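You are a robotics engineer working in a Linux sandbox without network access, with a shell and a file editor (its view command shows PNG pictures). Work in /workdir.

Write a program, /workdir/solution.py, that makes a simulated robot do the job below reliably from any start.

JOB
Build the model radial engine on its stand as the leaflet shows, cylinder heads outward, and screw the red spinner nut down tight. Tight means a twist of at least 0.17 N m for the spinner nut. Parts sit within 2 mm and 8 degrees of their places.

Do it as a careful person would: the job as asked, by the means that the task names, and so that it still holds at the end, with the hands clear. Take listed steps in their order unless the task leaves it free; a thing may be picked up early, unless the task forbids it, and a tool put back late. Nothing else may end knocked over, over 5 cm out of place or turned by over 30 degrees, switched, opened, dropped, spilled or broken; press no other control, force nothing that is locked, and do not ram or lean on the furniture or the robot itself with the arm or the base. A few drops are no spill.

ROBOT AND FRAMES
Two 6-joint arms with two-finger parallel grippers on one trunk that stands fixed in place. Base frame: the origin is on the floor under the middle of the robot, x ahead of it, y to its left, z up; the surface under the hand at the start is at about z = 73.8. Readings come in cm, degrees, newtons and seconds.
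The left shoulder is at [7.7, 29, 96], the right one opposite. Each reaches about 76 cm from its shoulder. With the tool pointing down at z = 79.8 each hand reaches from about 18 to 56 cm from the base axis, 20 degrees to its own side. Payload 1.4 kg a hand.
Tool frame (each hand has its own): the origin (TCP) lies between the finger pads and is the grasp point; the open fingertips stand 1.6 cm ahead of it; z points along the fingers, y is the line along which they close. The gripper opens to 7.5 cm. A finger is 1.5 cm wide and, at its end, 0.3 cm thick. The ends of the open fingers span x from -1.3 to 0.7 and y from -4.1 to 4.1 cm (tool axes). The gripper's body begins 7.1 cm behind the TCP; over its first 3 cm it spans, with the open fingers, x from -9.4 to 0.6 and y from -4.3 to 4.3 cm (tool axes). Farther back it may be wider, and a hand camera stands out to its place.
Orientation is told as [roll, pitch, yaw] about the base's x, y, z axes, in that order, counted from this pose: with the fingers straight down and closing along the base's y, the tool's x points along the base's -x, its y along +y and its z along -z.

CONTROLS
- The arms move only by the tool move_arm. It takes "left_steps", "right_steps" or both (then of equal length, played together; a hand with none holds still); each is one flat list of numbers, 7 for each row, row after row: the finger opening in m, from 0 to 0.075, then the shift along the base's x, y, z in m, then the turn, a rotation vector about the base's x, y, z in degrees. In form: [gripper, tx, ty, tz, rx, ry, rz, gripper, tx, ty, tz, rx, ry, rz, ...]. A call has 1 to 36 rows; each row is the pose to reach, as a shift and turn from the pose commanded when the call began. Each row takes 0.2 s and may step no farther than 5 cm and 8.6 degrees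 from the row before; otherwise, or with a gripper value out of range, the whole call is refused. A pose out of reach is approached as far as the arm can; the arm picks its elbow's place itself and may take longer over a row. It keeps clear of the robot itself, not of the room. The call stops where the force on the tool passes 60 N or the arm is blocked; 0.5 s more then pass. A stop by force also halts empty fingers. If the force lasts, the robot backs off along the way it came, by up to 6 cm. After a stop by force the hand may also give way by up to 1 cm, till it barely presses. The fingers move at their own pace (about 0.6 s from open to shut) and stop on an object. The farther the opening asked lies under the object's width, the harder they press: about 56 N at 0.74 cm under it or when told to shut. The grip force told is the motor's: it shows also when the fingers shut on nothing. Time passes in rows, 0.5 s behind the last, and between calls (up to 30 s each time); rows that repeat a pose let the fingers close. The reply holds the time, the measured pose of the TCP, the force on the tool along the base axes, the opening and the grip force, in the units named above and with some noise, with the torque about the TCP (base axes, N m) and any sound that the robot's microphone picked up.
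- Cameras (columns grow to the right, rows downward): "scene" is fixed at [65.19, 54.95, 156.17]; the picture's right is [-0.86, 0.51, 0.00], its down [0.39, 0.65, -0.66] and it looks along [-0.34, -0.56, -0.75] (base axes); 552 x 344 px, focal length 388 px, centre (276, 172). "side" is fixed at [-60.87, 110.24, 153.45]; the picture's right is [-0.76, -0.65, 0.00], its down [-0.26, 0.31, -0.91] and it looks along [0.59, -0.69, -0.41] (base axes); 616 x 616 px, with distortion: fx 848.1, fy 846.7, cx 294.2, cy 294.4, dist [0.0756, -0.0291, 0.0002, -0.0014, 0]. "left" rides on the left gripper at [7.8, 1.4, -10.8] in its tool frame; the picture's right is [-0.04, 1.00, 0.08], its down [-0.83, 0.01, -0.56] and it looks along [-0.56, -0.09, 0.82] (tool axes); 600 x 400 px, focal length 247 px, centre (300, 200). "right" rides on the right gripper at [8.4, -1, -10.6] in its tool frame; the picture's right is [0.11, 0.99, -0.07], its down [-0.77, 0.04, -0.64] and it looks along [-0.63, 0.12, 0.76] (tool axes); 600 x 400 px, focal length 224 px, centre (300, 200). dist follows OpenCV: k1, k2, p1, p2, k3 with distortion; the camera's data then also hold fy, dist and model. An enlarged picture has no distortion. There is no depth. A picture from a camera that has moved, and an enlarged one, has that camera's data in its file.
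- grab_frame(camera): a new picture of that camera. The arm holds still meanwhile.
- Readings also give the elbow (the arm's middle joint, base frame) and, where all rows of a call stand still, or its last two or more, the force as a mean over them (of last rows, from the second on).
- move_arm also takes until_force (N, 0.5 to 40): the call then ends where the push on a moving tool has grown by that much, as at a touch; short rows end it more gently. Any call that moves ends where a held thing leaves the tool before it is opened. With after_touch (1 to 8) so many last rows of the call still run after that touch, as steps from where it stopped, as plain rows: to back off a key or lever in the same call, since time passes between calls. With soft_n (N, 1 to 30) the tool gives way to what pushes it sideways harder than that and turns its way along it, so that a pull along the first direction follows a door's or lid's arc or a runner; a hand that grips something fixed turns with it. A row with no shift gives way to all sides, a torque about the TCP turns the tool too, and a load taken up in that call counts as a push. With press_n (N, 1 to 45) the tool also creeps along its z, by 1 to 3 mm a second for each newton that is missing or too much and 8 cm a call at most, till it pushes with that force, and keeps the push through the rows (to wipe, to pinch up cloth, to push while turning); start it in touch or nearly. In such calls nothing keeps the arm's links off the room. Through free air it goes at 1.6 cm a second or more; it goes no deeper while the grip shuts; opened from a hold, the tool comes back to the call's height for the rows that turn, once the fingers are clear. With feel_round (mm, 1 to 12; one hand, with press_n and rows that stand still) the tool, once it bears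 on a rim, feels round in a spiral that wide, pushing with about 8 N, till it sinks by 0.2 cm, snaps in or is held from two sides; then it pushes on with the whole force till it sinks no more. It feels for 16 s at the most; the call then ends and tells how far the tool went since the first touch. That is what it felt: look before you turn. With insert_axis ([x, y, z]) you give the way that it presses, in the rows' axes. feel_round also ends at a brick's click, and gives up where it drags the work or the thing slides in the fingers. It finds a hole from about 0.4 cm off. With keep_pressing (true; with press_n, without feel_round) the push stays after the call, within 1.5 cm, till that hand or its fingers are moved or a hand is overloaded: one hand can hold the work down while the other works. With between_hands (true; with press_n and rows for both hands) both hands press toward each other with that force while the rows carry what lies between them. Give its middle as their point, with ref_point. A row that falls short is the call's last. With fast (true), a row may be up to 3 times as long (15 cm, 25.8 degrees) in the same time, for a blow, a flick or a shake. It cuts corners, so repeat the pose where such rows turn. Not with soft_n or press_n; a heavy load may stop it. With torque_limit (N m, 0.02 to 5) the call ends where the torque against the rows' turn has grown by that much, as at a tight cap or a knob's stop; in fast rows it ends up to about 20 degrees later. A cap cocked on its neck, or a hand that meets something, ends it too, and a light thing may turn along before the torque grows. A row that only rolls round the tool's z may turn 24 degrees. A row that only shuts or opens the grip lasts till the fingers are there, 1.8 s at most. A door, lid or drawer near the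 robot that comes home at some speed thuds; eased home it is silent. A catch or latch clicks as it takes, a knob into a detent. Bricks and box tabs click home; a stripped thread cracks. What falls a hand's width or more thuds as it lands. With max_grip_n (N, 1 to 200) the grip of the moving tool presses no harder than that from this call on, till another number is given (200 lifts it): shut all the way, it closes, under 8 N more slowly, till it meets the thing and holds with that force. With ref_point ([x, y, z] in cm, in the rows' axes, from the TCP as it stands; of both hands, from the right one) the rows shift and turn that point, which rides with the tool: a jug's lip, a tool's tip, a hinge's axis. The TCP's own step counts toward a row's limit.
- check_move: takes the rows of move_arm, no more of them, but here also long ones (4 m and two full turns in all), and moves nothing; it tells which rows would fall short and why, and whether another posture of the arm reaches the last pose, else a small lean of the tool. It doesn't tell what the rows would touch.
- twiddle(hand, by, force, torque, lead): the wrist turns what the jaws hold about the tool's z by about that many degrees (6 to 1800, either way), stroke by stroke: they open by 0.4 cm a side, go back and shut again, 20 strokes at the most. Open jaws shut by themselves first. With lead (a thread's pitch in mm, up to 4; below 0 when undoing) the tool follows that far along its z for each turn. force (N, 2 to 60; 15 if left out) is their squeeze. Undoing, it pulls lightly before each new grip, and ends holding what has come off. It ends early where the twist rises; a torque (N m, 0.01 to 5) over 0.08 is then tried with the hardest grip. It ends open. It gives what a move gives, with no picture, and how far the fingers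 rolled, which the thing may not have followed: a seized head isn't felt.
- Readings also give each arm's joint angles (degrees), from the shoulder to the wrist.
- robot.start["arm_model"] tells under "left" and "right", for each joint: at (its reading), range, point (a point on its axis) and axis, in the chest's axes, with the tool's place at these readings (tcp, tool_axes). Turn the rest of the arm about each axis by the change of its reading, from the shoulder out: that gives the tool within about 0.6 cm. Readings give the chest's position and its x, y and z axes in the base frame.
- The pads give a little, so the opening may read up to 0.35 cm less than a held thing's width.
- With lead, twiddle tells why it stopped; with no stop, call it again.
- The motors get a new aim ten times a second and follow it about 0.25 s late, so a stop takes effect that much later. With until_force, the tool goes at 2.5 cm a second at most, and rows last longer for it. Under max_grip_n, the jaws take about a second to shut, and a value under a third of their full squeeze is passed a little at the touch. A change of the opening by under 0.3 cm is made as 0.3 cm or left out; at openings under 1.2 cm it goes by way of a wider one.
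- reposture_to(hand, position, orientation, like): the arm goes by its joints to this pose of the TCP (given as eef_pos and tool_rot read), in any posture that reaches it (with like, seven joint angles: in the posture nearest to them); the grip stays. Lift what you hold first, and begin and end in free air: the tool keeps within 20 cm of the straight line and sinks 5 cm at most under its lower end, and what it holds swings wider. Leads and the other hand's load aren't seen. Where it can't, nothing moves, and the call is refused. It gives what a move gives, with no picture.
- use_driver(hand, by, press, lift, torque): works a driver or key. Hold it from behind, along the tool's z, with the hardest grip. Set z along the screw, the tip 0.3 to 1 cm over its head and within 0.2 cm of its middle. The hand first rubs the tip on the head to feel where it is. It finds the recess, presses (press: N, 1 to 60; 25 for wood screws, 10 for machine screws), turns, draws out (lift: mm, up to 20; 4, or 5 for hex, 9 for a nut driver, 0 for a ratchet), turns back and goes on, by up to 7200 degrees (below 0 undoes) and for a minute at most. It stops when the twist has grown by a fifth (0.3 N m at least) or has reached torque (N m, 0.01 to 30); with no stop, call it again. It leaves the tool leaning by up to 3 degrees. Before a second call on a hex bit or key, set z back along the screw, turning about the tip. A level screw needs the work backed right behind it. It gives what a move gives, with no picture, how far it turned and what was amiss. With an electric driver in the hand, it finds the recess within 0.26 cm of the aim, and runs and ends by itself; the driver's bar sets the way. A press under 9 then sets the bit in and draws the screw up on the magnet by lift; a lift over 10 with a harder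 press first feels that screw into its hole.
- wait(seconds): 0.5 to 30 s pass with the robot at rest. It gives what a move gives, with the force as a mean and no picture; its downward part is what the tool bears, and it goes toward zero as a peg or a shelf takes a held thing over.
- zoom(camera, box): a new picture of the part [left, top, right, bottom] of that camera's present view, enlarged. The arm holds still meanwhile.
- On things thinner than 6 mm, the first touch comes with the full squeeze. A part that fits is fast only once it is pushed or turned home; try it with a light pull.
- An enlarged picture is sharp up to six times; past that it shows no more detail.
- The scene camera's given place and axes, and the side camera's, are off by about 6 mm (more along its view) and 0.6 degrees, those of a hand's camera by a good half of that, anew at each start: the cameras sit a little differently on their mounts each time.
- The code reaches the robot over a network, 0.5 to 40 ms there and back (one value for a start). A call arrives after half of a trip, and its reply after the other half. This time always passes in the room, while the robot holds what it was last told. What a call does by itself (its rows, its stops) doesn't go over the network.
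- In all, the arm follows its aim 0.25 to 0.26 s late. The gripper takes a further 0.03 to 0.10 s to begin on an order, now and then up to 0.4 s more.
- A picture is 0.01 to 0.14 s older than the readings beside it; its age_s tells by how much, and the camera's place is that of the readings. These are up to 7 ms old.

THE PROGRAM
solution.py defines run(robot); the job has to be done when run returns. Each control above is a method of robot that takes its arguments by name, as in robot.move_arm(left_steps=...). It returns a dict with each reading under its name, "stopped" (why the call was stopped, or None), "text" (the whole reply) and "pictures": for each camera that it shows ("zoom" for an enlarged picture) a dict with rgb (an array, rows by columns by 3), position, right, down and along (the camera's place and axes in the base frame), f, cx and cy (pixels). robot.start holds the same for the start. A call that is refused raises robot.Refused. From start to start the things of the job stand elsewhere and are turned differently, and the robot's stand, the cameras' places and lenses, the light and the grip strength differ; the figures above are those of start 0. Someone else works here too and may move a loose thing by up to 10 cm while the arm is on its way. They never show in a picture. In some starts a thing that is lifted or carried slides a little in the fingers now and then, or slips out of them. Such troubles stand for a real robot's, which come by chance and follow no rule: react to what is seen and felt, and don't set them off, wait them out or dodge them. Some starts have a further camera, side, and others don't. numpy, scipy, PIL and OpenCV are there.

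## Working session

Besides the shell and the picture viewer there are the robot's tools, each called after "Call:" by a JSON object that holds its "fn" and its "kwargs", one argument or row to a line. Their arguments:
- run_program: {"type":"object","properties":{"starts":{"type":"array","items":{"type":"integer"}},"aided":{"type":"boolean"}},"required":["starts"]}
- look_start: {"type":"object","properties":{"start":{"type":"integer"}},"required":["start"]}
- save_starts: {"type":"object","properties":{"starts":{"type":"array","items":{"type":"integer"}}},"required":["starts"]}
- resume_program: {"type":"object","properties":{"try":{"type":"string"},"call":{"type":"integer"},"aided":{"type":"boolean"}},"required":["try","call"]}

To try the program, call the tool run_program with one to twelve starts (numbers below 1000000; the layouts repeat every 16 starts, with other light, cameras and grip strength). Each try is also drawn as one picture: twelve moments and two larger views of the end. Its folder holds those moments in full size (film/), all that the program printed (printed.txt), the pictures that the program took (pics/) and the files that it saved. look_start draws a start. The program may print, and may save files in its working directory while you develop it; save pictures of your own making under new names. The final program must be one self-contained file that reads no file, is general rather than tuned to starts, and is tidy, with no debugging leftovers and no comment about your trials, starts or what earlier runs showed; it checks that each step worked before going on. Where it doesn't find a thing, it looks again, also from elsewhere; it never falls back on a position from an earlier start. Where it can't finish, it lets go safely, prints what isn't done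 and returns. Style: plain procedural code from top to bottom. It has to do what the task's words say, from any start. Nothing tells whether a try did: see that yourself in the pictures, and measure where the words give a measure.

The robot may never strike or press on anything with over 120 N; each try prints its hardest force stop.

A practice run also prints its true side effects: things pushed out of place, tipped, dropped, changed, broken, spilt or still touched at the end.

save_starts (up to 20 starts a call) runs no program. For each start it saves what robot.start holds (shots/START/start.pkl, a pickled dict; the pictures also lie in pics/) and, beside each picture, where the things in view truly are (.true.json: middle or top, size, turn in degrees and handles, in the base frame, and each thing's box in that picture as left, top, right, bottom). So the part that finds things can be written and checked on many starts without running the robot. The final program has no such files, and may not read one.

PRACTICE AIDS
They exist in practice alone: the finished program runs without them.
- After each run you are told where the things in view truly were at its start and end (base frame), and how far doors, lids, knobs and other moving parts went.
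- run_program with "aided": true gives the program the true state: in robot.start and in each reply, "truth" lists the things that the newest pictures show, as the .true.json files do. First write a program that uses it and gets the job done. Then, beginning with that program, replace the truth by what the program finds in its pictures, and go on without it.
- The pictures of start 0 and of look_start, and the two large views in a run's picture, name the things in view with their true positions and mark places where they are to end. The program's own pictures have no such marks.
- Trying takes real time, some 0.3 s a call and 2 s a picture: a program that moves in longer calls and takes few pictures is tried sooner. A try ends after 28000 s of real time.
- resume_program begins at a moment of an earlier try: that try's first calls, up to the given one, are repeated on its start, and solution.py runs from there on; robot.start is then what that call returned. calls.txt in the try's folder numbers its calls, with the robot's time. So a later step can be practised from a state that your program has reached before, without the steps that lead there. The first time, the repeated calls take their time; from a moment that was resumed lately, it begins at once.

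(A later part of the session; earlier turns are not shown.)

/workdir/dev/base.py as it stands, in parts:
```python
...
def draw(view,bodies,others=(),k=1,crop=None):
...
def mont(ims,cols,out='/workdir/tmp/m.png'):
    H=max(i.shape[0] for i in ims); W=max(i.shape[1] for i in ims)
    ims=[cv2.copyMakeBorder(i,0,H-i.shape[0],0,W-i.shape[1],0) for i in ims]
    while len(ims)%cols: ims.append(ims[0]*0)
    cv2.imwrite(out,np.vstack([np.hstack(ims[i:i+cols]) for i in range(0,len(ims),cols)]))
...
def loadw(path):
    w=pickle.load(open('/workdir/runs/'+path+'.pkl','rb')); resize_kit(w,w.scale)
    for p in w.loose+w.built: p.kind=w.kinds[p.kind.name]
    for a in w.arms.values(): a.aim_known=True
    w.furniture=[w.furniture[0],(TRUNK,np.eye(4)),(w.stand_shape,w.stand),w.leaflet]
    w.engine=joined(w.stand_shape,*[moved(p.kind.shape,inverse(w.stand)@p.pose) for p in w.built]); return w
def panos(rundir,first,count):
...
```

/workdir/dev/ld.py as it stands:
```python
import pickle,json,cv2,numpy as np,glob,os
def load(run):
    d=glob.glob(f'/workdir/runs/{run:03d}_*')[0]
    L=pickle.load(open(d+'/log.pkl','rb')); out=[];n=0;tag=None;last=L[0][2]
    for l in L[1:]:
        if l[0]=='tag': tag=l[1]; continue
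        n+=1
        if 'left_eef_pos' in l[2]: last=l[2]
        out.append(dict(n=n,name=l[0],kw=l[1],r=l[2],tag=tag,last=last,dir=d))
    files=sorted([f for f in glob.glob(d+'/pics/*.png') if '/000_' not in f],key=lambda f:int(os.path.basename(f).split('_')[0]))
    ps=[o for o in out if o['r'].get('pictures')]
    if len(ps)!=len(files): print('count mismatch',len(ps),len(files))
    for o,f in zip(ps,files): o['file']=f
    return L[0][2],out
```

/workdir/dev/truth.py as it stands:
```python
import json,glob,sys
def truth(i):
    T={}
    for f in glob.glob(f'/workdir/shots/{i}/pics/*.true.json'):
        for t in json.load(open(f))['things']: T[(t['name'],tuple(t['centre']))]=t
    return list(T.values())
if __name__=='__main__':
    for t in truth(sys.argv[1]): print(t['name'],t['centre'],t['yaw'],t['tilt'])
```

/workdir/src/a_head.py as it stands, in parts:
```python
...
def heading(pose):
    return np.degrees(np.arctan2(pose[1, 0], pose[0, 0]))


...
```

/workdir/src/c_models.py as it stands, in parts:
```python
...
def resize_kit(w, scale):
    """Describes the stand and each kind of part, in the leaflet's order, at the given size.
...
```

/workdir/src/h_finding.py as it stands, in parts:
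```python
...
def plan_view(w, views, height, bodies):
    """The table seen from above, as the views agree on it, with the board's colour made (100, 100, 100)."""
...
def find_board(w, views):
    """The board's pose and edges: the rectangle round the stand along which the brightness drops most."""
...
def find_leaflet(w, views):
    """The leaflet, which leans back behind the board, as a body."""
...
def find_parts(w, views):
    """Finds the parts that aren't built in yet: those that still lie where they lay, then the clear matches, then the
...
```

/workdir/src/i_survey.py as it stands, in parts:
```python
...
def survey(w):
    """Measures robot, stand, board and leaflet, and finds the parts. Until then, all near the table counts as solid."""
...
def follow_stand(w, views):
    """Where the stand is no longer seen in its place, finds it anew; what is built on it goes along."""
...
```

```bash
cd /workdir && cat src/i_survey.py src/j_planning.py
```

```text
# ---------------------------------------------------------------- looking round

ROOM_BESIDE_BOARD = 19
# Viewpoints: the point looked at (ahead of the stand and toward the arm's side), distance, bearing and tilt.
STAND_VIEWS = [(0, 0, 32, -80, 20), (0, 0, 30, -25, 25), (0, 0, 34, 25, 25)]
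BOARD_VIEWS = [(-3, 22, 48, 0, 0), (-3, 8, 48, -55, 10), (-3, -8, 46, 15, 5)]
FURTHER_VIEWS = [(-14, 32, 36, 0, -5), (4, 36, 38, 10, 15), (6, 14, 34, -35, 15), (-15, 6, 34, -50, -5)]


def take_views(w, viewpoints):
    """Pictures by both hands: close ones of the stand, wide ones of anything else."""
    views = []
    for arm in w.arms.values():
        side, arm.opening = SIDE[arm.hand], OPEN
        for ahead, aside, distance, bearing, tilt in viewpoints if park(w, w.arms[OTHER[arm.hand]]) else ():
            point = w.stand[:3, 3] + (ahead, side * aside, 0 if aside else 3)
            if aim_camera(w, arm, point, distance, side * bearing, tilt):
                views.append(panorama(w, arm) if aside else close_up(w, arm, point, 14))
    return views


def find_stand(w):
    """Looks over the table from on high until the stand shows, and returns the pictures."""
    views = []
    for bearing in (20, 45, -5):
        for arm in w.arms.values():
            side = SIDE[arm.hand]
            travel(w, arm, shift(32, 24 * side, 110) @ spin(2, -bearing * side) @ spin(1, -20) @ POINT_DOWN)
            views.append(panorama(w, arm))
        w.stand = spot_stand(w, views[-2:])
        if w.stand is not None:
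            result = max([measure_stand(w, view, turned=False) for view in views[-2:]], key=lambda one: one.support)
            if result.support > 0.6:
                w.stand = shift(result.pose[:3, 3]) @ spin(2, heading(result.pose))
                return views
    return None


def find_socket(w, views):
    """The pins repeat every 40 degrees; the square socket tells which way the stand is turned."""
    poses = [measure_stand(w, view).pose for view in views]
    supports = [sum(fit([view], w.stand_shape, pose @ turn, stiffness(0.02, 0.1), slack=0.02).support
                    for view, pose in zip(views, poses)) for turn in spin(2, 40 * np.arange(9))]
    note("socket", np.array(supports))  #dev
    w.stand = w.stand @ spin(2, 40 * np.argmax(supports))


def survey(w):
    """Measures robot, stand, board and leaflet, and finds the parts. Until then, all near the table counts as solid."""
    w.furniture = [(joined(box(20, 90, -80, 80, 60, 87), box(0, 90, -80, -52, 60, 160)), np.eye(4)), (TRUNK, np.eye(4))]
    views = find_stand(w)
    if views is None:
        return False
    w.furniture.append((joined(box(0, 30, -40, 40, 0, 38)), shift(w.stand[:3, 3] + (9, 0, 0)) @ spin(1, 20)))
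    for viewpoints in (BOARD_VIEWS[:2] + STAND_VIEWS + BOARD_VIEWS[2:], STAND_VIEWS + FURTHER_VIEWS):
        views += take_views(w, viewpoints)
        for arm in w.arms.values():
            measure_mount(arm, [arm.lens] + [view for view in views if view.hand == arm.hand][:3])
        if calibrate(w, views):
            wide = [view for view in views if view.wide]
            find_socket(w, [view for view in views if not view.wide] or wide)
            find_board(w, wide)
            w.leaflet = find_leaflet(w, wide)
            if w.leaflet:
                table = joined(box(*w.edges, -2, 0), box(w.edges[0] - 6, 60, -90, 90, -12, -BOARD_THICKNESS),
                               box(-60, 60, -90, w.edges[2] - ROOM_BESIDE_BOARD, -12, 90))
                w.furniture = [(table, w.board), (TRUNK, np.eye(4)), (w.stand_shape, w.stand), w.leaflet]
                w.engine = w.stand_shape
                w.loose = find_parts(w, wide)
                if any(lacking(kind, w.loose) for kind in w.kinds.values()):
                    w.loose = find_parts(w, wide + take_views(w, FURTHER_VIEWS))
                return True
    return False


def follow_stand(w, views):
    """Where the stand is no longer seen in its place, finds it anew; what is built on it goes along."""
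    views, belief, results = best_views(views, carry(w.stand, (0, 0, CASE_TOP)), [], 3), stiffness((1, 1, 0.3), (1, 1, 5)), []
    for view in views:
        found = search(view, w.engine, w.stand @ spin(2, np.arange(-40, 41, 2)), 12, cell=0.15)[:6]
        starts = [w.stand] + [levelled(view, w.engine, pose, w.stand[2, 3]) for _, pose in found]
        fits = [fit([view], w.engine, pose, belief, slack=0.25) for pose in starts]
        results.append(max(fits, key=lambda one: one.support + 0.04 * close_to(one.pose, w.stand, 1, 8)))
    best = max(results, key=lambda one: one.support, default=None)
    if best and best.support > 0.6 and not any(close_to(result.pose, w.stand, 0.5, 2.5) for result in results):
        steps = [offset(w.stand, result.pose) for result in results if close_to(result.pose, best.pose, 1.5, 6)]
        change = nudged(w.stand, np.mean(steps, 0) * (1, 1, 0, 0, 0, 1)) @ inverse(w.stand)
        note("STAND MOVED", np.array(steps), best.support)  #dev
        w.stand = change @ w.stand
        w.furniture[2] = (w.stand_shape, w.stand)
        for part in w.built:
            part.pose = change @ part.pose


def look_again(w):
    """Finds the stand and all loose parts anew, from further places where some are in doubt."""
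    views, scatter = [], np.random.default_rng(int(w.reply["t"]))
    note("LOOK AGAIN")  #dev
    for viewpoints in (BOARD_VIEWS, FURTHER_VIEWS):
        views += take_views(w, viewpoints + scatter.uniform(-1, 1, (len(viewpoints), 5)) * (2, 2, 3, 12, 4))
        follow_stand(w, views)
        w.loose = find_parts(w, views)
        if not any(lacking(kind, w.built + [part for part in w.loose if part.score > SURE]) for kind in w.kinds.values()):
            break
    note("  found", [(p.kind.name, p.pose[:3, 3].round(1).tolist(), int(lean(p.pose)), round(float(p.score), 2)) for p in w.loose if not hasattr(p, "old")]); [setattr(p, "old", 1) for p in w.loose]  #dev


# ---------------------------------------------------------------- planning how to take a part and where to put it

PLAY, HOVER, LIFT = 1.1, 5.0, 3.5
ABOVE_CASE = {"crankshaft": -SOCKET_DEPTH, "brass gear": 0, "ignition ring": 0, "gear cover": 1.3, "steel gear": 2.7,
              "nose case": 3.8, "spacer": 5.2, "propeller": 6.3, "spinner nut": 7.7}
ANY_PITCH, STEEP, FAR_REACHING = np.arange(-180, 180, 7.5), np.arange(-45, 61, 7.5), np.r_[-45:30:7.5, 30:49:3, 54, 60]
# Each hold: the point between the pads, how far the tips reach past it, the width, yaws, rolls, pitches, and a cost.
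HOLDS = {
    "crankshaft": [((0, 0, 4.0), 0.9, 0.99, range(0, 90, 15), [0], ANY_PITCH, 0),
                   ((0, 0, 6.0), 0.9, 0.99, range(0, 90, 15), [0], ANY_PITCH, 1.5)],
    "cylinder": [((1.2, 0, BARREL_HEIGHT), 0.9, 2.78, (0, 180), (-8, 0, 8), FAR_REACHING, 0),
                 ((1.2, 0, BARREL_HEIGHT), 0.6, 2.78, (0, 180), (-15, 15), FAR_REACHING, 0.3),
                 ((1.2, 0, BARREL_HEIGHT), 0.5, 2.78, (0, 180), (-20, 20), FAR_REACHING, 1.2),
                 ((1.2, 0, BARREL_HEIGHT), 0.5, 2.78, (0, 180), (-27, 27), STEEP, 5),
                 ((0, 0, 1.7), 0.7, 5.4, (90, 270), [0], ANY_PITCH, 2)],
    "brass gear": [((0, 0, 0.85), 0.55, 5.82, [0], [0], STEEP, 0)],
    "ignition ring": [((0, side * 3.5, 1.05), 0.55, 0.99, [0], [0], STEEP, 0) for side in (1, -1)],
    "gear cover": [((0, 0, 0.7), 0.45, 5.4, [0], [0], ANY_PITCH, 0)],
    "steel gear": [((0, 0, 0.8), 0.55, 3.4, [0], [0], ANY_PITCH, 0)],
    "nose case": [((0, 0, 0.7), 0.45, 4.0, [0], [0], ANY_PITCH, 0)],
    "spacer": [((0, 0, 0.8), 0.55, 2.2, [0], [0], ANY_PITCH, 0)],
    "propeller": [((0, 0, 0.85), 0.55, 2.8, (0, 180), [0], STEEP, 0),
                  ((0, 0, 0.85), 0.55, 2.8, (-20, 20, 160, 200), [0], STEEP, 0.5)],
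    "spinner nut": [((0, 0, 0.75), 0.5, 2.61, [0], [0], ANY_PITCH, 0)]}


def grasps_for(w, kind):
    """The ways to hold a part, each with the tool's pose in the part's frame."""
    grasps = []
    for point, past, width, yaws, rolls, pitches, cost in HOLDS[kind.name]:
        for yaw, roll, pitch in product(yaws, rolls, pitches):
            tool = spin(1, -pitch) @ POINT_DOWN @ shift(0, 0, past - 1.6)
            excess = max(0, -carry(tool, FINGER.solids[1].corners)[:, 2].min() - past) * (abs(pitch) < 61)
            tool = shift(np.multiply(point, w.scale)) @ spin(0, roll) @ spin(2, yaw) @ shift(0, 0, excess) @ tool
            grasps.append(Record(tool=tool, width=width * w.scale, opening=min(OPEN, width * w.scale + PLAY), cost=cost))
    return grasps


def obstacles(w, without=None):
    return w.furniture + as_bodies(part for part in w.built + w.loose if part is not without)


def free_seats(w, kind):
    """Where a part may end, the hardest to reach first, with the heights above that at which it comes in, meets its
    guide and is let go."""
    if kind.name == "cylinder":
        poses = w.stand @ spin(2, PIN_ANGLES) @ shift(CYLINDER_OUT * w.scale, 0, PLATE_TOP * w.scale)
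        poses = [pose for pose in poses if all(length(pose[:3, 3] - part.pose[:3, 3]) > 2 for part in w.built)]
        poses.sort(key=lambda pose: -min(length(pose[:3, 3] - shoulder) for shoulder in SHOULDER.values()))
        rim, above = PIN_HEIGHT, 2.1
    else:
        turns = np.arange(0, 180 if kind.name == "propeller" else 1, 20)
        poses = w.stand @ spin(2, turns) @ shift(0, 0, (CASE_TOP + ABOVE_CASE[kind.name]) * w.scale)
        rim = above = SOCKET_DEPTH if kind.name == "crankshaft" else SHAFT_LENGTH - SOCKET_DEPTH - ABOVE_CASE[kind.name]
    short = {"ignition ring": 0.95, "spinner nut": 0.72}.get(kind.name, 0)
    return [Record(pose=pose, above=above * w.scale, rim=rim * w.scale, short=short * w.scale, cost=2.5 * (k > 0),
                   part=None, seat=True) for k, pose in enumerate(poses)]


def seats_for(w, kind):
    """The seats to choose from now: the cylinders go in one by one from the far side."""
    return free_seats(w, kind)[:1 if kind.count > 1 else None]


def lying_place(w, part):
    """Where a part lies, and how far it has to be lifted straight up from there."""
    out, height = length(part.pose[:2, 3] - w.stand[:2, 3]), part.pose[2, 3] - w.stand[2, 3]
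    round_shaft = len(w.built) > 0 and out < (3 if part.kind.name == "ignition ring" else 0.8)
    above = max(LIFT, round_shaft * ((CASE_TOP - SOCKET_DEPTH + SHAFT_LENGTH) * w.scale + 1.5 - height))
    return Record(pose=part.pose, above=above, short=0.0, cost=0.0, part=part, seat=False)


def spare_places(w, parts, askew):
    """Free places on the board where a part can be put down and taken anew: upright or, if need be, also askew."""
    kind = parts[0].kind
    grid = np.array(list(product(np.arange(w.edges[0] + 4, w.edges[1] - 4), np.arange(w.edges[2] + 4, w.edges[3] - 4))))
    points = carry(w.board, np.c_[grid, np.zeros(len(grid))])
    others = [part for part in w.loose if len(parts) > 1 or part is not parts[0]]
    free = distances(points + (0, 0, 0.8), [(w.stand_shape, w.stand @ shift(0, 0, -2))] + as_bodies(others), 7)
    spots = {np.argmin(length(points[:, :2] - wish) - 5 * free) for wish in product((30, 40), range(-30, 31, 15))}
    tipped = [resting(kind.shape, spin(axis, angle)) for axis, angle in product((0, 1), (-14, 14))]
    return [Record(pose=shift(points[k]) @ spin(2, turn) @ rest, above=LIFT, short=0.0, part=None, seat=False,
                   cost=0.4 * (7 - free[k]) + 2 * (lean(rest) > 1))
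            for k, rest in product(spots, kind.rests + tipped if askew else kind.rests[:1])
            for turn in range(0, 360 if lean(rest) > 1 else max(1, kind.period), 30)]


def way_out(tool):
    """The direction nearest to straight up in which open fingers slide off a part."""
    return unit((0, 0, 1) - tool[..., :3, 1] * tool[..., 2:3, 1])


def reach_cost(w, hand, tools, place, least=2.5):
    """Prefers postures away from the joints' limits, a tool that points down, and poses that haven't failed before."""
    stops = [tools, raised(tools, (0, 0, place.above + 1.5)), raised(tools, HOVER * way_out(tools))]
    room = joints_for(hand, np.array(stops))[1].min(0)
    slant = 180 - lean(tools)
    corners = np.vstack([PALM.solids[0].corners, w.arms[hand].mount[:3, 3], (-9.8, 3, -5.2), (-9.8, -3, -5.2)])
    lowest = (tools[..., 2, :3] @ corners.T).min(-1) + tools[..., 2, 3] - w.stand[2, 3]
    possible = (room > least) & (slant < 95) & (lowest > (-BOARD_THICKNESS if place.part else 0.2))
    cost = np.where(possible, 40 / np.maximum(room, 1) ** 1.5 + (slant / 35) ** 2, np.inf)
    for failed in w.arms[hand].failed:
        cost += 4 * np.exp(-(((tools - failed) / (0.6, 0.6, 0.6, 3)) ** 2).sum((-1, -2)))
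    return cost


def crowding_cost(w, arm, kind, grasp, tool, place, leeway=0.0):
    """Prefers grasps that leave room around the hand; infinite where hand or part would touch something."""
    tool = raised(tool, (0, 0, place.short))
    pose = tool @ inverse(grasp.tool)
    bodies = obstacles(w, place.part)
    stops = [raised(tool, height * way_out(tool)) for height in (0, 0.7, 2.5, HOVER, max(HOVER, place.above))]
    q = joints_for(arm.hand, np.array(stops))[0]
    free = clearance(arm, q, grasp.opening, bodies) + leeway
    if min(free.min(), clearance(arm, q[:3], grasp.opening, [(kind.shape, pose)]).min() + 2 * leeway) < 0:
        return np.inf
    least = free[1:].min()
    if not place.seat and place.part is None:
        least = min(least, distances(carry(pose, kind.skin), bodies[1:], 2).min() - 0.8)
    return 6 * max(0.0, 0.75 - least) if least >= 0 else np.inf


def cheapest_route(costs, extra, lying, goal):
    """The legs (from, grasp, to) of the cheapest way to a goal, given the cost of each grasp at each place."""
    reached, steps, best, route = np.where(lying, extra, np.inf), [], np.inf, None
    for _ in range(4):
        taking = reached[:, None] + costs
        putting = taking.min(0) + costs
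        steps.append((taking.argmin(0), putting.argmin(1)))
        reached = np.where(lying, np.inf, putting.min(1) + extra + 3)
        end = np.where(goal, reached, np.inf).argmin()
        if goal[end] and reached[end] < best:
            best, route = reached[end], []
            for origins, grasps in steps[::-1]:
                route.insert(0, (origins[grasps[end]], grasps[end], end))
                end = route[0][0]
        reached[goal] = np.inf
        if reached.min() + 3 > best:
            break
    return route


def plan(w, parts, askew=False, leeway=0.0, aside=False):
    """The next leg on the best way to bring one of these like parts to its seat, directly or by way of the board,
    or only aside."""
    kind = parts[0].kind
    spares = spare_places(w, parts, askew)
    if aside:
        goals, spares = [place for place in spares if length(place.pose[:3, 3] - parts[0].pose[:3, 3]) > 10], []
    else:
        goals = seats_for(w, kind)
    places = [lying_place(w, part) for part in parts] + goals + spares
    role, extra = np.repeat((0, 1, 2), (len(parts), len(goals), len(spares))), np.array([place.cost for place in places])
    grasps = grasps_for(w, kind)
    tools = spin(2, np.arange(0, 360, kind.period or 15))[:, None] @ np.array([grasp.tool for grasp in grasps])
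    choices = list(product(w.arms.values(), grasps))
    costs = np.array([np.hstack([reach_cost(w, hand, place.pose @ tools, place) for hand in w.arms]) for place in places])
    costs += [grasp.cost for _, grasp in choices]
    if kind.name == "spinner nut" and not aside:
        costs[len(parts)] += 25 / np.maximum(np.isfinite(costs[len(parts)]).sum(0), 1)
    least, checked = costs.min(1), set()
    while (route := cheapest_route(least, extra, role == 0, role == 1)) and len(checked) < 8000:
        ends = [(place, costs[place, :, choice].argmin(), choice) for start, choice, end in route for place in (start, end)]
        if checked.issuperset(ends):
            (start, start_turn, choice), (end, end_turn, _) = ends[:2]
            arm, grasp = choices[choice]
            note("plan", kind.name, len(checked), places[start].pose[:2, 3], [(choices[c][0].hand[0], round(float(costs[p, t, c]), 1), int(180 - lean(places[p].pose @ tools[t, c % len(grasps)]))) for p, t, c in ends], "ASKEW" * askew, "ASIDE" * aside, leeway or "")  #dev
            return Record(arm=arm, grasp=grasp, part=places[start].part, place=places[end], aside=aside,
                          take=places[start].pose @ tools[start_turn, choice % len(grasps)],
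                          put=places[end].pose @ tools[end_turn, choice % len(grasps)])
        for place, turn, choice in sorted(set(ends) - checked):
            checked.add((place, turn, choice))
            arm, grasp = choices[choice]
            tool = places[place].pose @ tools[turn, choice % len(grasps)]
            cost = crowding_cost(w, arm, kind, grasp, tool, places[place], leeway)
            costs[place, turn, choice] += cost
            least[place, choice] = costs[place, :, choice].min()
            if cost > 1:
                break
    return None


def next_leg(w, kind):
    """What to move next to get a part of this kind seated: one that fell on the stand first, a neighbour at worst."""
    parts = [part for part in w.loose if part.kind is kind]
    parts = [part for part in parts if on_stand(w, part.pose[:3, 3])] or parts
    if not parts:
        return None
    leg = plan(w, parts) or plan(w, parts, askew=True) or plan(w, parts, askew=True, leeway=0.3)
    for other in sorted(w.loose, key=lambda other: distances(parts[0].pose[None, :3, 3], as_bodies([other]), 50)[0]):
        if not leg and other is not parts[0] and distances(parts[0].pose[None, :3, 3], as_bodies([other]), 9)[0] < 7:
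            leg = plan(w, [other], aside=True)
    return leg


def replan(w, leg, seat_allowed):
    """Settles where the held part goes, now that it is known how it really sits in the fingers."""
    arm, kind = leg.arm, leg.part.kind
    leg.grasp.tool = inverse(leg.part.in_hand)
    turns = spin(2, np.arange(0, 360, kind.period or 7.5))
    for places in ([leg.place], seats_for(w, kind), spare_places(w, [leg.part], False), spare_places(w, [leg.part], True)):
        options, best = [], np.inf
        for place in places:
            if seat_allowed or not place.seat:
                tools = place.pose @ turns @ leg.grasp.tool
                costs = reach_cost(w, arm.hand, tools, place, 1.5) + length(offset(leg.put, tools)[:, 3:]) / 30
                options += [(cost + place.cost, tool, place) for cost, tool in zip(costs, tools)]
        for cost, tool, place in sorted(options, key=lambda option: option[0])[:400]:
            if cost < best and (cost := cost + crowding_cost(w, arm, kind, leg.grasp, tool, place, 0.3)) < best:
                best, leg.put, leg.place = cost, tool, place
        if best < np.inf:
            if kind.name == "spinner nut" and leg.place.seat:
                leg.put = [*stroke_for(w, arm, leg.place.pose, leg.grasp), leg.put][0]
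            return True
    return False
```

```bash
cd /workdir && cat src/k_handling.py src/l_nut.py src/z_run.py
```

```text
# ---------------------------------------------------------------- close looks

def look_at(w, arm, kind, pose, margin):
    return close_up(w, arm, carry(pose, kind.shape.hull.middle), kind.shape.hull.radius + margin)


def see_lying(w, arm, part):
    """Measures a loose part from where the hand is; tells whether it still lies there, and forgets it if not."""
    kind, others, middle = part.kind, obstacles(w, part)[2:], carry(part.pose, part.kind.shape.hull.middle)
    view, poses = look_at(w, arm, kind, part.pose, 1.5), [part.pose]
    if not on_stand(w, middle):
        turns = turns_on_table(w, kind, kind.rests if lean(part.pose) > 30 else kind.rests[:1], middle)
        poses.append(match(w, [view], kind, turns, middle, others).pose)
    starts = [levelled(view, kind.shape, search(view, kind.shape, [pose], 1.0, others)[0][1], pose[2, 3])
              for pose in poses if pose is not None]
    result = best_of(measure(view, kind, pose, stiffness((1, 1, 0.2), 5), others, 0.1) for pose in starts)
    note("lying", kind.name, result.support, offset(part.pose, alike(kind, result.pose, part.pose)), "lean", lean(result.pose), "z", result.pose[2, 3] - w.stand[2, 3])  #dev
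    overlay(view, [(kind.fine, result.pose)], f"lying {result.support:.2f}", others)  #dev
    if result.support < LIKELY:
        note("NOT THERE")  #dev
        forget(w, part)
        w.refuted.append(part)
        return False
    part.pose = alike(kind, upright(result.pose) if lean(result.pose) < 5 else result.pose, part.pose)
    return True


def see_held(w, arm):
    """Measures how a part sits in the fingers, in which it may have slid or turned; returns the picture."""
    part, kind, others = arm.held, arm.held.kind, [(w.engine, w.stand)]
    pose = arm.tool @ part.in_hand
    view = look_at(w, arm, kind, pose, 1)
    if outline(view, kind.shape, pose, others)[3].sum() < 0.6 * outline(view, kind.shape, pose)[3].sum():
        note("held hidden")  #dev
        return view
    belief = stiffness((0.3, 0.06, 0.3), (3, 6, 2), arm.tool)
    results = [measure(view, kind, pose, belief, others, 0.12)]
    if part.support and not close_to(pose, alike(kind, results[0].pose, pose), 0.12, 2):
        unmoved = measure(view, kind, pose, 100 * belief, others, 0.02)
        results = [unmoved] if unmoved.support > results[0].support - 0.03 else results
    if results[0].support < (part.support or 1) - 0.05:
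        turned = arm.tool @ spin(1, np.arange(-40, 41, 4)) @ part.in_hand
        found = [measure(view, kind, start, belief, others, 0.1) for _, start in search(view, kind.shape, turned, 1.2, others)[:3]]
        results += [result for result in found if result.support > results[0].support + 0.03]
    result = best_of(results)
    seen = inverse(arm.tool) @ alike(kind, result.pose, pose)
    note("held", np.array([r.support for r in results]), int(result.seen), offset(part.in_hand, seen), "gap", arm.gap, "SLID" * bool(part.support and not close_to(part.in_hand, seen, 0.25, 4)))  #dev
    overlay(view, [(kind.fine, result.pose)], f"held {result.support:.2f}", others)  #dev
    if result.support > 0.5:
        part.in_hand, part.support = seen, result.support
    return view


def see_seat(w, arm, view, seat, part_body):
    """Where a seat on the engine is, as seen from this posture of the arm; None where the engine doesn't show."""
    views = [view, close_up(w, arm, carry(w.stand, (0, 0, CASE_TOP)), PLATE_RADIUS)]
    result = fit(views, w.engine, w.stand, stiffness(0.3, 0.5), [part_body], 0.25)
    if result.support < SURE:
        starts = search(views[1], w.engine, w.stand @ spin(2, np.arange(-8, 9, 2)), 2, [part_body], 0.12)[:3]
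        result = best_of([result] + [fit(views, w.engine, pose, stiffness(0.5, (0.5, 0.5, 2)), [part_body], 0.3)
                                     for _, pose in starts])
    note("engine", result.support, int(result.seen), offset(w.stand, result.pose), "WEAK" * bool(result.support < 0.68))  #dev
    overlay(views[-1], [(w.engine, result.pose)], f"engine {result.support:.2f}", [part_body])  #dev
    w.in_doubt |= result.support < LIKELY or not close_to(result.pose, w.stand, 1.1, 5)
    return result.pose @ inverse(w.stand) @ seat if result.support > LIKELY else None


def sits(view, kind, pose, seat, short=0.0):
    """Whether a measured pose is that of the seat, or up to short above it; along the line of sight the measure is
    less sure."""
    miss = offset(seat, alike(kind, pose, seat))
    miss[2] -= np.clip(miss[2], -0.15, short)
    line = unit(carry(pose, kind.shape.hull.middle) - view.pose[:3, 3])
    along = miss[:3] @ line
    note("sits?", kind.name, offset(seat, alike(kind, pose, seat)), "along", along, "across", length(miss[:3] - along * line))  #dev
    return abs(along) < 0.4 and length(miss[:3] - along * line) < 0.2 and length(miss[3:]) < 6


def inspect(w, arm, part, goal):
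    """Whether a part that was let go sits in its seat, as seen from where the hand is or else from better places.
    A part that lies beside its seat counts as loose again."""
    kind, others, results = part.kind, [(w.engine, w.stand)], []
    part.pose, w.astray = goal, part
    w.loose.append(part)
    for hand, bearing in ((arm.hand, None), (arm.hand, -10), (OTHER[arm.hand], -50), (arm.hand, -70)):
        arm = w.arms[hand]
        if bearing and not (park(w, w.arms[OTHER[hand]]) and aim_camera(w, arm, goal[:3, 3], 22, bearing * SIDE[hand], 25)):
            continue
        view = look_at(w, arm, kind, goal, 1.5)
        if (seat := see_seat(w, arm, view, goal, (kind.shape, goal))) is None:
            continue
        result = best_of(measure(view, kind, pose, stiffness(0.3, 4), others, 0.1)
                         for pose in (seat, search(view, kind.shape, [seat], 1.2, others)[0][1]))
        overlay(view, [(kind.fine, result.pose)], f"released {result.support:.2f}", others)  #dev
        note("RELEASED" if not bearing else "REVIEWED", result.support, int(result.seen))  #dev
        if result.support > LIKELY and result.seen > 150:
            result.pose = goal @ inverse(seat) @ result.pose
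            results.append(result)
            if sits(view, kind, fused(kind, results), goal):
                forget(w, part)
                return True
    if len(results) > 1:
        part.pose, part.unseated = fused(kind, results), True
    else:
        forget(w, part)
    note("NOT SEATED", len(results))  #dev
    return False


# ---------------------------------------------------------------- taking parts up and putting them down

def still_holds(w, arm):
    if arm.held and not arm.aim_known:
        set_fingers(w, arm, 0)
    if arm.held and arm.gap < 0.45 * arm.held.width:
        note("LOST", arm.held.kind.name, arm.tool[:3, 3])  #dev
        w.astray, arm.held.pose, arm.held = arm.held, arm.tool, None
    return arm.held is not None


def has_slid(leg):
    return not close_to(inverse(leg.grasp.tool), leg.part.in_hand, 0.35, 4)


def let_go(w, arm, opening, height=HOVER):
    set_fingers(w, arm, opening)
    arm.held = None
    slide(w, arm, raised(arm.tool, height * way_out(arm.tool)))


def forget(w, part):
    w.loose = [other for other in w.loose if other is not part]


def build_in(w, part, pose):
    part.pose = pose
    w.built.append(part)
    w.engine = joined(w.engine, moved(part.kind.shape, inverse(w.stand) @ pose))
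    if len(w.built + w.loose) == sum(kind.count for kind in w.kinds.values()):
        w.astray = None


def pick(w, leg):
    """Looks at the part from above, grips it and lifts it; tells whether it is in the hand."""
    arm, part, grasp = leg.arm, leg.part, leg.grasp
    arm.opening, hold = grasp.opening, inverse(part.pose) @ leg.take
    park(w, w.arms[OTHER[arm.hand]])
    if not travel(w, arm, raised(leg.take, max(HOVER, lying_place(w, part).above) * way_out(leg.take))):
        arm.failed.append(leg.take)
        return False
    if not see_lying(w, arm, part):
        arm.failed.append(leg.take)
        return False
    tool, place = part.pose @ hold, lying_place(w, part)
    if (not close_to(leg.take, tool, 2, 20) or reach_cost(w, arm.hand, tool, place, 0.8) == np.inf
            or crowding_cost(w, arm, part.kind, grasp, tool, place, 0.35) == np.inf):
        note("REPLAN pick")  #dev
        return False
    leg.take = tool
    if home_in(w, arm, raised(tool, 2.5 * way_out(tool))) and home_in(w, arm, tool):
        note("at", offset(tool, arm.tool))  #dev
        set_fingers(w, arm, 0)
    note("shut", arm.gap, grasp.width, offset(tool, arm.tool))  #dev
    if not -0.6 < arm.gap - grasp.width < 0.25:
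        note("BAD GRIP", arm.gap)  #dev
        let_go(w, arm, grasp.opening)
        arm.failed.append(tool)
        see_lying(w, arm, part)
        return False
    forget(w, part)
    arm.held, part.width, part.support = part, grasp.width, None
    part.in_hand = inverse(arm.tool) @ tool @ inverse(grasp.tool)
    part.in_hand[1, 3] = inverse(grasp.tool)[1, 3]
    slide(w, arm, raised(tool, (0, 0, place.above)))
    if still_holds(w, arm):
        see_held(w, arm)
    return still_holds(w, arm)


def bring(w, leg, seat_allowed):
    """Carries the held part to just above where it goes."""
    arm = leg.arm
    for _ in range(6):
        if not still_holds(w, arm) or not replan(w, leg, seat_allowed):
            return False
        arrived = travel(w, arm, raised(leg.put, (0, 0, leg.place.above + 1.2)))
        if not still_holds(w, arm):
            return False
        leg.view = see_held(w, arm)
        if not arrived:
            arm.failed.append(leg.put)
        elif not has_slid(leg):
            return True
    return False


def insert(w, leg):
    """Lines the held part up with its seat and lowers it; where it lands beside the seat, lifts it and tries anew."""
    arm, part, place, shape = leg.arm, leg.part, leg.place, leg.part.kind.shape
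    goal = leg.put @ inverse(leg.grasp.tool)
    stages = np.unique(np.maximum(place.rim - np.array([1.7, 3.7, np.inf]), place.short - 0.35))[::-1]
    aside, scatter = np.zeros(3), np.random.default_rng(len(arm.failed))
    seat = see_seat(w, arm, leg.view, goal, (shape, arm.tool @ part.in_hand))
    for attempt in range(8):
        if seat is None or has_slid(leg):
            break
        tool = seat @ inverse(part.in_hand)
        start = max(place.rim + 0.6, arm.tool[2, 3] - tool[2, 3] - 0.4)
        push(w, arm, [raised(tool, (0, 0, height)) for height in (start, place.rim + 0.45)], 0.8)
        if not still_holds(w, arm):
            break
        renew_aim(w, arm)
        seat = see_seat(w, arm, see_held(w, arm), goal, (shape, arm.tool @ part.in_hand))
        if seat is None or has_slid(leg):
            break
        note("rel", offset(seat, arm.tool @ part.in_hand))  #dev
        tool = shift(aside) @ seat @ inverse(part.in_hand)
        push(w, arm, [raised(tool, (0, 0, height)) for height in (place.rim + 0.3, stages[0])], 0.3)
        for reached, height in zip(stages, stages[1:]):
            if still_holds(w, arm) and arm.tool[2, 3] - tool[2, 3] < reached + 1.1:
                push(w, arm, [raised(tool, (0, 0, height))], 0.8)
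        note("down", attempt, offset(seat, arm.tool @ part.in_hand), w.reply[arm.hand + "_wrist_force"])  #dev
        if not still_holds(w, arm):
            break
        view = see_held(w, arm)
        seat = leg.seat = see_seat(w, arm, view, goal, (shape, arm.tool @ part.in_hand))
        if seat is not None and sits(view, part.kind, arm.tool @ part.in_hand, seat, place.short):
            return True
        if seat is not None:
            miss = offset(seat, arm.tool @ part.in_hand)[:3]
            aside = np.clip(0.7 * aside - 0.4 * miss + scatter.normal(0, 0.02 * attempt, 3), -0.3, 0.3)
    note("INSERT FAILED")  #dev
    if not arm.held:
        set_fingers(w, arm, leg.grasp.opening)
    push(w, arm, [raised(arm.tool, (0, 0, leg.put[2, 3] + place.above + 1.2 - arm.tool[2, 3]))], 1.0)
    return False


def set_down(w, leg):
    """Lowers the held part onto the board and leaves it there."""
    arm, part = leg.arm, leg.part
    part.pose = leg.put @ inverse(leg.grasp.tool)
    push(w, arm, [shift(0, 0, height) @ part.pose @ inverse(part.in_hand) for height in (1, -0.2)], 0.7)
    let_go(w, arm, leg.grasp.opening)
    w.loose.append(part)


def put(w, leg):
    """Seats the held part, or sets it down on the board where that is the plan or the seat can't be had."""
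    arm, part, kind = leg.arm, leg.part, leg.part.kind
    for seat_allowed in (not leg.aside, not leg.aside, False):
        if not bring(w, leg, seat_allowed):
            break
        if not leg.place.seat:
            return set_down(w, leg)
        if insert(w, leg):
            if kind.name == "spinner nut":
                start_nut(w, leg)
            let_go(w, arm, leg.grasp.opening, max(HOVER, leg.place.above + 1))
            return finish(w, arm, part, leg.put @ inverse(leg.grasp.tool))
        arm.failed.append(leg.put)
    if still_holds(w, arm):
        note("PUT BACK")  #dev
        leg.put, leg.grasp.tool = leg.take, inverse(part.in_hand)
        if travel(w, arm, raised(leg.put, (0, 0, LIFT))):
            set_down(w, leg)
        else:
            lay_down(w, arm)


def finish(w, arm, part, goal):
    """Counts a part as built in once it is seen to sit in its seat or, the nut, is screwed tight."""
    if screw_down(w, arm, part, goal) if part.kind.name == "spinner nut" else inspect(w, arm, part, goal):
        build_in(w, part, goal)


def lay_down(w, arm):
    """Lowers what the hand holds straight down until it touches, and lets go of it there."""
    if still_holds(w, arm):
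        note("LAY DOWN")  #dev
        w.astray, pose = arm.held, arm.tool @ arm.held.in_hand
        w.astray.pose = resting(arm.held.kind.shape, pose, floor_at(w, pose[:3, 3]))
        path = straight(arm, arm.tool, w.astray.pose @ inverse(arm.held.in_hand))[0]
        play(w, arm, leading(arm, path, 0.5), until_force=8)
        let_go(w, arm, arm.gap + PLAY)


# ---------------------------------------------------------------- screwing the nut down

THREAD_TURNS, TIGHT_TWIST, LIGHT_GRIP, FULL_GRIP, STROKE_STEP = 6.6, 0.26, 14, 200, 5


def stroke_for(w, arm, seat, grasp):
    """Tool poses along the longest clockwise stroke about the shaft that the arm can make with a grasp on the nut."""
    tools = seat @ spin(2, np.arange(360, 0, -STROKE_STEP)) @ grasp.tool
    q, room = joints_for(arm.hand, tools)
    good = np.minimum(room, joints_for(arm.hand, raised(tools, (0, 0, 3)))[1]) > 4
    if good.any():
        good[good] = clearance(arm, q[good], grasp.opening, w.furniture) > 1
    runs = ndimage.label(np.tile(good, 2))[0]
    run = np.flatnonzero(runs == 1 + np.bincount(runs, minlength=2)[1:].argmax()) % len(tools)
    return tools[run[max(0, len(run) - 31) // 2:][:31]]


def turn_nut(w, arm, tools, pace, **options):
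    return play(w, arm, leading(arm, joints_for(arm.hand, tools[1:])[0], pace), **options)


def see_nut(w, arm, kind, goal, height):
    """The nut's seat as seen from here and how high the nut stands above it, or None where it isn't on the shaft."""
    view = look_at(w, arm, kind, goal, 1.5)
    if (seat := see_seat(w, arm, view, goal, (kind.shape, goal @ shift(0, 0, height)))) is None:
        return None
    result = best_of(measure(view, kind, seat @ shift(0, 0, start), stiffness((0.1, 0.1, 0.3), 3), [(w.engine, w.stand)], 0.2)
                     for start in (height, 0.4))
    miss = offset(seat, alike(kind, result.pose, seat))
    note("NUT", result.support, miss); overlay(view, [(kind.shape, result.pose)], "nut")  #dev
    return (seat, miss[2]) if result.support > LIKELY and length(miss[:2]) < 0.5 and length(miss[3:]) < 10 else None


def start_nut(w, leg):
    """Gives the held nut its first turn, pressing it lightly onto the thread."""
    arm, held = leg.arm, leg.arm.tool @ leg.part.in_hand
    axis = shift(*leg.seat[:2, 3], held[2, 3])
    turns = spin(2, -STROKE_STEP * np.arange(max(4, len(stroke_for(w, arm, leg.place.pose, leg.grasp)))))
    turn_nut(w, arm, axis @ turns @ shift(0, 0, -0.25) @ shift(-held[:3, 3]) @ arm.tool, 3)


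def screw_down(w, nearer, part, goal):
    """Runs the nut down with a light grip, and tightens it until the twist ends two strokes in a row."""
    kind, part.pose, w.astray = part.kind, goal, part
    options = [(arm, grasp) for arm, grasp in product(w.arms.values(), grasps_for(w, kind)) if lean(grasp.tool) > 125]
    arm, grasp = max(options, key=lambda option: len(stroke_for(w, option[0], goal, option[1]))
                     + 2 * (option[0] is nearer) - ((180 - lean(option[1].tool)) / 16) ** 2)
    stroke, arm.opening = inverse(goal) @ stroke_for(w, arm, goal, grasp), grasp.opening
    note("strokes", arm.hand, len(stroke), 180 - lean(grasp.tool))  #dev
    w.loose.append(part)
    park(w, w.arms[OTHER[arm.hand]])
    arrived = len(stroke) > 1 and travel(w, arm, raised(goal @ stroke[0], (0, 0, 4)))
    forget(w, part)
    seen, turned, stops = arrived and see_nut(w, arm, kind, goal, 0.7), 0, 0
    while seen and stops < 2 and turned < 2 * 360 * THREAD_TURNS:
        tools = seen[0] @ shift(0, 0, np.clip(seen[1], 0, 1) + 0.12) @ stroke
        renew_aim(w, arm)
        here = length(offset(arm.tool, tools)[:, 3:]).argmin()
        follow(w, arm, joints_for(arm.hand, tools[here::-1])[0], 1.5)
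        if seen := see_nut(w, arm, kind, goal, seen[1]):
            note("back", offset(tools[0], arm.tool), turned)  #dev
            if turned < 360 * THREAD_TURNS and seen[1] > -0.05 and not stops:
                set_fingers(w, arm, 0, max_grip_n=LIGHT_GRIP)
                turn_nut(w, arm, raised(tools, (0, 0, -0.15)), 3)
            else:
                set_fingers(w, arm, 0, max_grip_n=FULL_GRIP)
                turn_nut(w, arm, tools, 0.5, torque_limit=TIGHT_TWIST)
            done = length(offset(tools[0], arm.tool)[3:])
            tight = "torque grew" in (w.reply["stopped"] or "") and seen[1] < 0.25 and arm.gap > 0.8 * grasp.width
            note("stroke", done, tight, arm.gap, w.reply[arm.hand + "_torque"])  #dev
            stops, turned = tight * (1 + stops * (done < 30)), turned + max(done, 40)
            set_fingers(w, arm, grasp.opening, max_grip_n=FULL_GRIP)
    let_go(w, arm, grasp.opening)
    return stops == 2 and see_nut(w, arm, kind, goal, 0) is not None


# ---------------------------------------------------------------- the job

def fallen_home(w, kind):
    """A loose part of this kind that has fallen into a seat by itself, with that seat."""
    for part, seat in product(w.loose, free_seats(w, kind)):
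        if part.kind is kind and not part.unseated:
            goal = alike(kind, seat.pose, part.pose)
            if close_to(raised(goal, (0, 0, seat.short / 2)), part.pose, 0.9, 14):
                return part, goal
    return None


def build_one(w, kind):
    """Gets one more part of a kind built in; tells whether that worked."""
    before, vain_looks = len(w.built), 0
    for _ in range(16):
        checkpoint(w)  #dev
        if w.in_doubt:
            look_again(w)
        known, w.in_doubt = len(w.loose + w.built), False
        if found := fallen_home(w, kind):
            note("FALLEN HOME")  #dev
            forget(w, found[0])
            finish(w, w.arms["right"], *found)
        elif leg := next_leg(w, kind):
            if pick(w, leg):
                put(w, leg)
        else:
            note("NO PLAN")  #dev
            w.in_doubt, vain_looks = True, vain_looks + 1
        w.in_doubt |= len(w.loose + w.built) < known
        if len(w.built) > before or vain_looks > 3:
            break
    return len(w.built) > before


def build(w):
    """Builds the parts in, in the leaflet's order; stops at a part that can't be had or seated."""
    for kind in w.kinds.values():
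        while lacking(kind, w.built):
            if not build_one(w, kind):
                return


def run(robot):
    robot = Counted(robot)  #dev
    w = Record(robot=robot, arms={hand: new_arm(hand, robot.start) for hand in SIDE}, built=[], loose=[], refuted=[],
               astray=None, in_doubt=False)
    resize_kit(w, 1.0)
    take_in(w, robot.start)
    if robot.start["t"] > 1: w = resumed(robot); globals()["survey"] = lambda w: True  #dev
    try:
        if survey(w):
            build(w)
    except robot.Refused as refusal:
        print("The robot refused a call:", refusal)
    for arm in w.arms.values():
        lay_down(w, arm)
        park(w, arm)
    undone = [kind.name for kind in w.kinds.values() if lacking(kind, w.built)]
    print("Not done: " + ", ".join(undone) + "." if undone else "The engine is built and its spinner nut is tight.")
    print("calls", DEV.calls, "wait", int(DEV.wait), "cpu", int(time.process_time()))  #dev
```

```bash
cd /workdir && cat > tmp/t1.py <<'E'
exec(open('/workdir/dev/base.py').read())
w=loadw('022_start3/w365'); w.astray=None; w.refuted=[]; w.in_doubt=False
V=panos('022_start3',202,6)
t=time.time(); follow_stand(w,V); print('follow',time.time()-t)
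t=time.time(); f=find_parts(w,V); print('find',time.time()-t,[(p.kind.name,round(p.score,2)) for p in f], len(w.built))
w.loose=[]
t=time.time(); f=find_parts(w,V); print('find',time.time()-t,[(p.kind.name,round(p.score,2)) for p in f])
E
python3 tmp/t1.py
cat > tmp/t2.py <<'E'
exec(open('/workdir/dev/base.py').read())
d=pickle.load(open('runs/016_start13/survey.pkl','rb')); print(d.keys())
w=d['w']; print(vars(w).keys()); V=d['pan']; print(len(V), V[0].rgb.shape)
resize_kit(w,w.scale)
find_board(w,V); print(w.edges, heading(w.board), w.stand[:3,3])
find_leaflet(w,V)
p=plan_view(w,V,0,[(w.stand_shape,w.stand)])
cv2.imwrite('tmp/m.png',cv2.resize(np.clip(p.image*2,0,255).astype('uint8')[:,:,::-1],None,fx=2,fy=2))
E
python3 tmp/t2.py
```

```text
follow 5.234072685241699
  doubtful []
find 0.7244100570678711 [('cylinder', np.float64(0.74)), ('propeller', np.float64(0.89)), ('ignition ring', np.float64(0.85)), ('brass gear', np.float64(0.79)), ('gear cover', np.float64(0.88)), ('nose case', np.float64(0.94)), ('spinner nut', np.float64(0.85)), ('spacer', np.float64(0.91)), ('steel gear', np.float64(0.72))] 9
  doubtful []
find 2.276195764541626 [('cylinder', np.float64(0.76)), ('propeller', np.float64(0.9)), ('ignition ring', np.float64(0.83)), ('brass gear', np.float64(0.78)), ('gear cover', np.float64(0.88)), ('nose case', np.float64(0.94)), ('spinner nut', np.float64(0.85)), ('steel gear', np.float64(0.74)), ('spacer', np.float64(0.92))]
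dict_keys(['w', 'pan', 'views'])
dict_keys(['robot', 'arms', 'built', 'loose', 'scale', 'stand_shape', 'kinds', 'reply', 'furniture', 'stand', 'board', 'edges', 'leaflet'])
8 (800, 1800, 3)
[np.float64(-23.40000000000001), np.float64(14.399999999999856), np.float64(-41.39999999999988), np.float64(37.80000000000125)] -1.8000000000001177 [ 50.293 -10.23   74.713]
leaflet 0.43 0.48 [  8.997 -20.303  -1.644]
```

View /workdir/tmp/m.png

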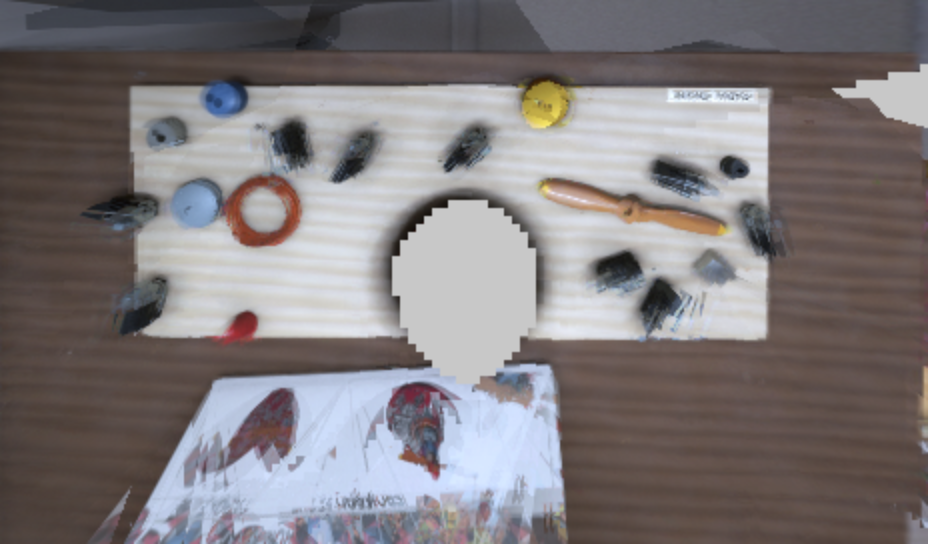

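```bash
cd /workdir && cat > tmp/t2.py <<'E'
exec(open('/workdir/dev/base.py').read())
d=pickle.load(open('runs/016_start13/survey.pkl','rb'))
w=d['w']; V=d['pan']
resize_kit(w,w.scale)
L=find_leaflet(w,V)
mont([cv2.resize(draw(v,[L]),None,fx=.4,fy=.4,interpolation=cv2.INTER_AREA) for v in V],2)
print([ (t['name'],t.get('middle'),t.get('size'),t.get('turn')) for t in truth(13)] if isinstance(truth(13),list) else truth(13))
E
python3 tmp/t2.py | cut -c1-1500; ls runs/*/survey.pkl; ls runs/022_start1 | head -30
```

```text
leaflet 0.43 0.48 [  8.997 -20.303  -1.644]
[('engine stand', None, [20.3, 20.3, 6.3], None), ('model crankshaft', None, [2.9, 2.9, 10.3], None), ('finned cylinder', None, [5.7, 2.9, 3.1], None), ('finned cylinder', None, [5.7, 2.9, 3.1], None), ('finned cylinder', None, [5.7, 2.9, 3.1], None), ('finned cylinder', None, [5.7, 2.9, 3.1], None), ('finned cylinder', None, [5.7, 2.9, 3.1], None), ('finned cylinder', None, [5.7, 2.9, 3.1], None), ('finned cylinder', None, [5.7, 2.9, 3.1], None), ('finned cylinder', None, [5.7, 2.9, 3.1], None), ('finned cylinder', None, [5.7, 2.9, 3.1], None), ('ignition ring', None, [8.4, 8.4, 1.1], None), ('large brass gear', None, [5.9, 5.9, 1.4], None), ('gear cover', None, [5.7, 5.7, 1.5], None), ('small steel gear', None, [3.4, 3.4, 1.2], None), ('nose case', None, [4.2, 4.2, 1.5], None)]
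runs/010_start0/survey.pkl
runs/010_start5/survey.pkl
runs/011_start10/survey.pkl
runs/011_start11/survey.pkl
runs/011_start14/survey.pkl
runs/011_start3/survey.pkl
runs/011_start4/survey.pkl
runs/011_start9/survey.pkl
runs/012_start1/survey.pkl
runs/012_start3/survey.pkl
runs/016_start12/survey.pkl
runs/016_start13/survey.pkl
runs/016_start15/survey.pkl
runs/016_start6/survey.pkl
runs/016_start7/survey.pkl
runs/016_start8/survey.pkl
calls.txt
film
film.png
log.txt
o0055.jpg
o0056.jpg
o0057.jpg
o0058.jpg
o0059.jpg
o0060.jpg
o0061.jpg
o0062.jpg
o0063.jpg
o0064.jpg
o0065.jpg
o0066.jpg
o0067.jpg
o0068.jpg
o0069.jpg
o0070.jpg
o0071.jpg
o0072.jpg
o0073.jpg
o0074.jpg
o0075.jpg
o0076.jpg
o0077.jpg
o0078.jpg
o0079.jpg
o0080.jpg
```

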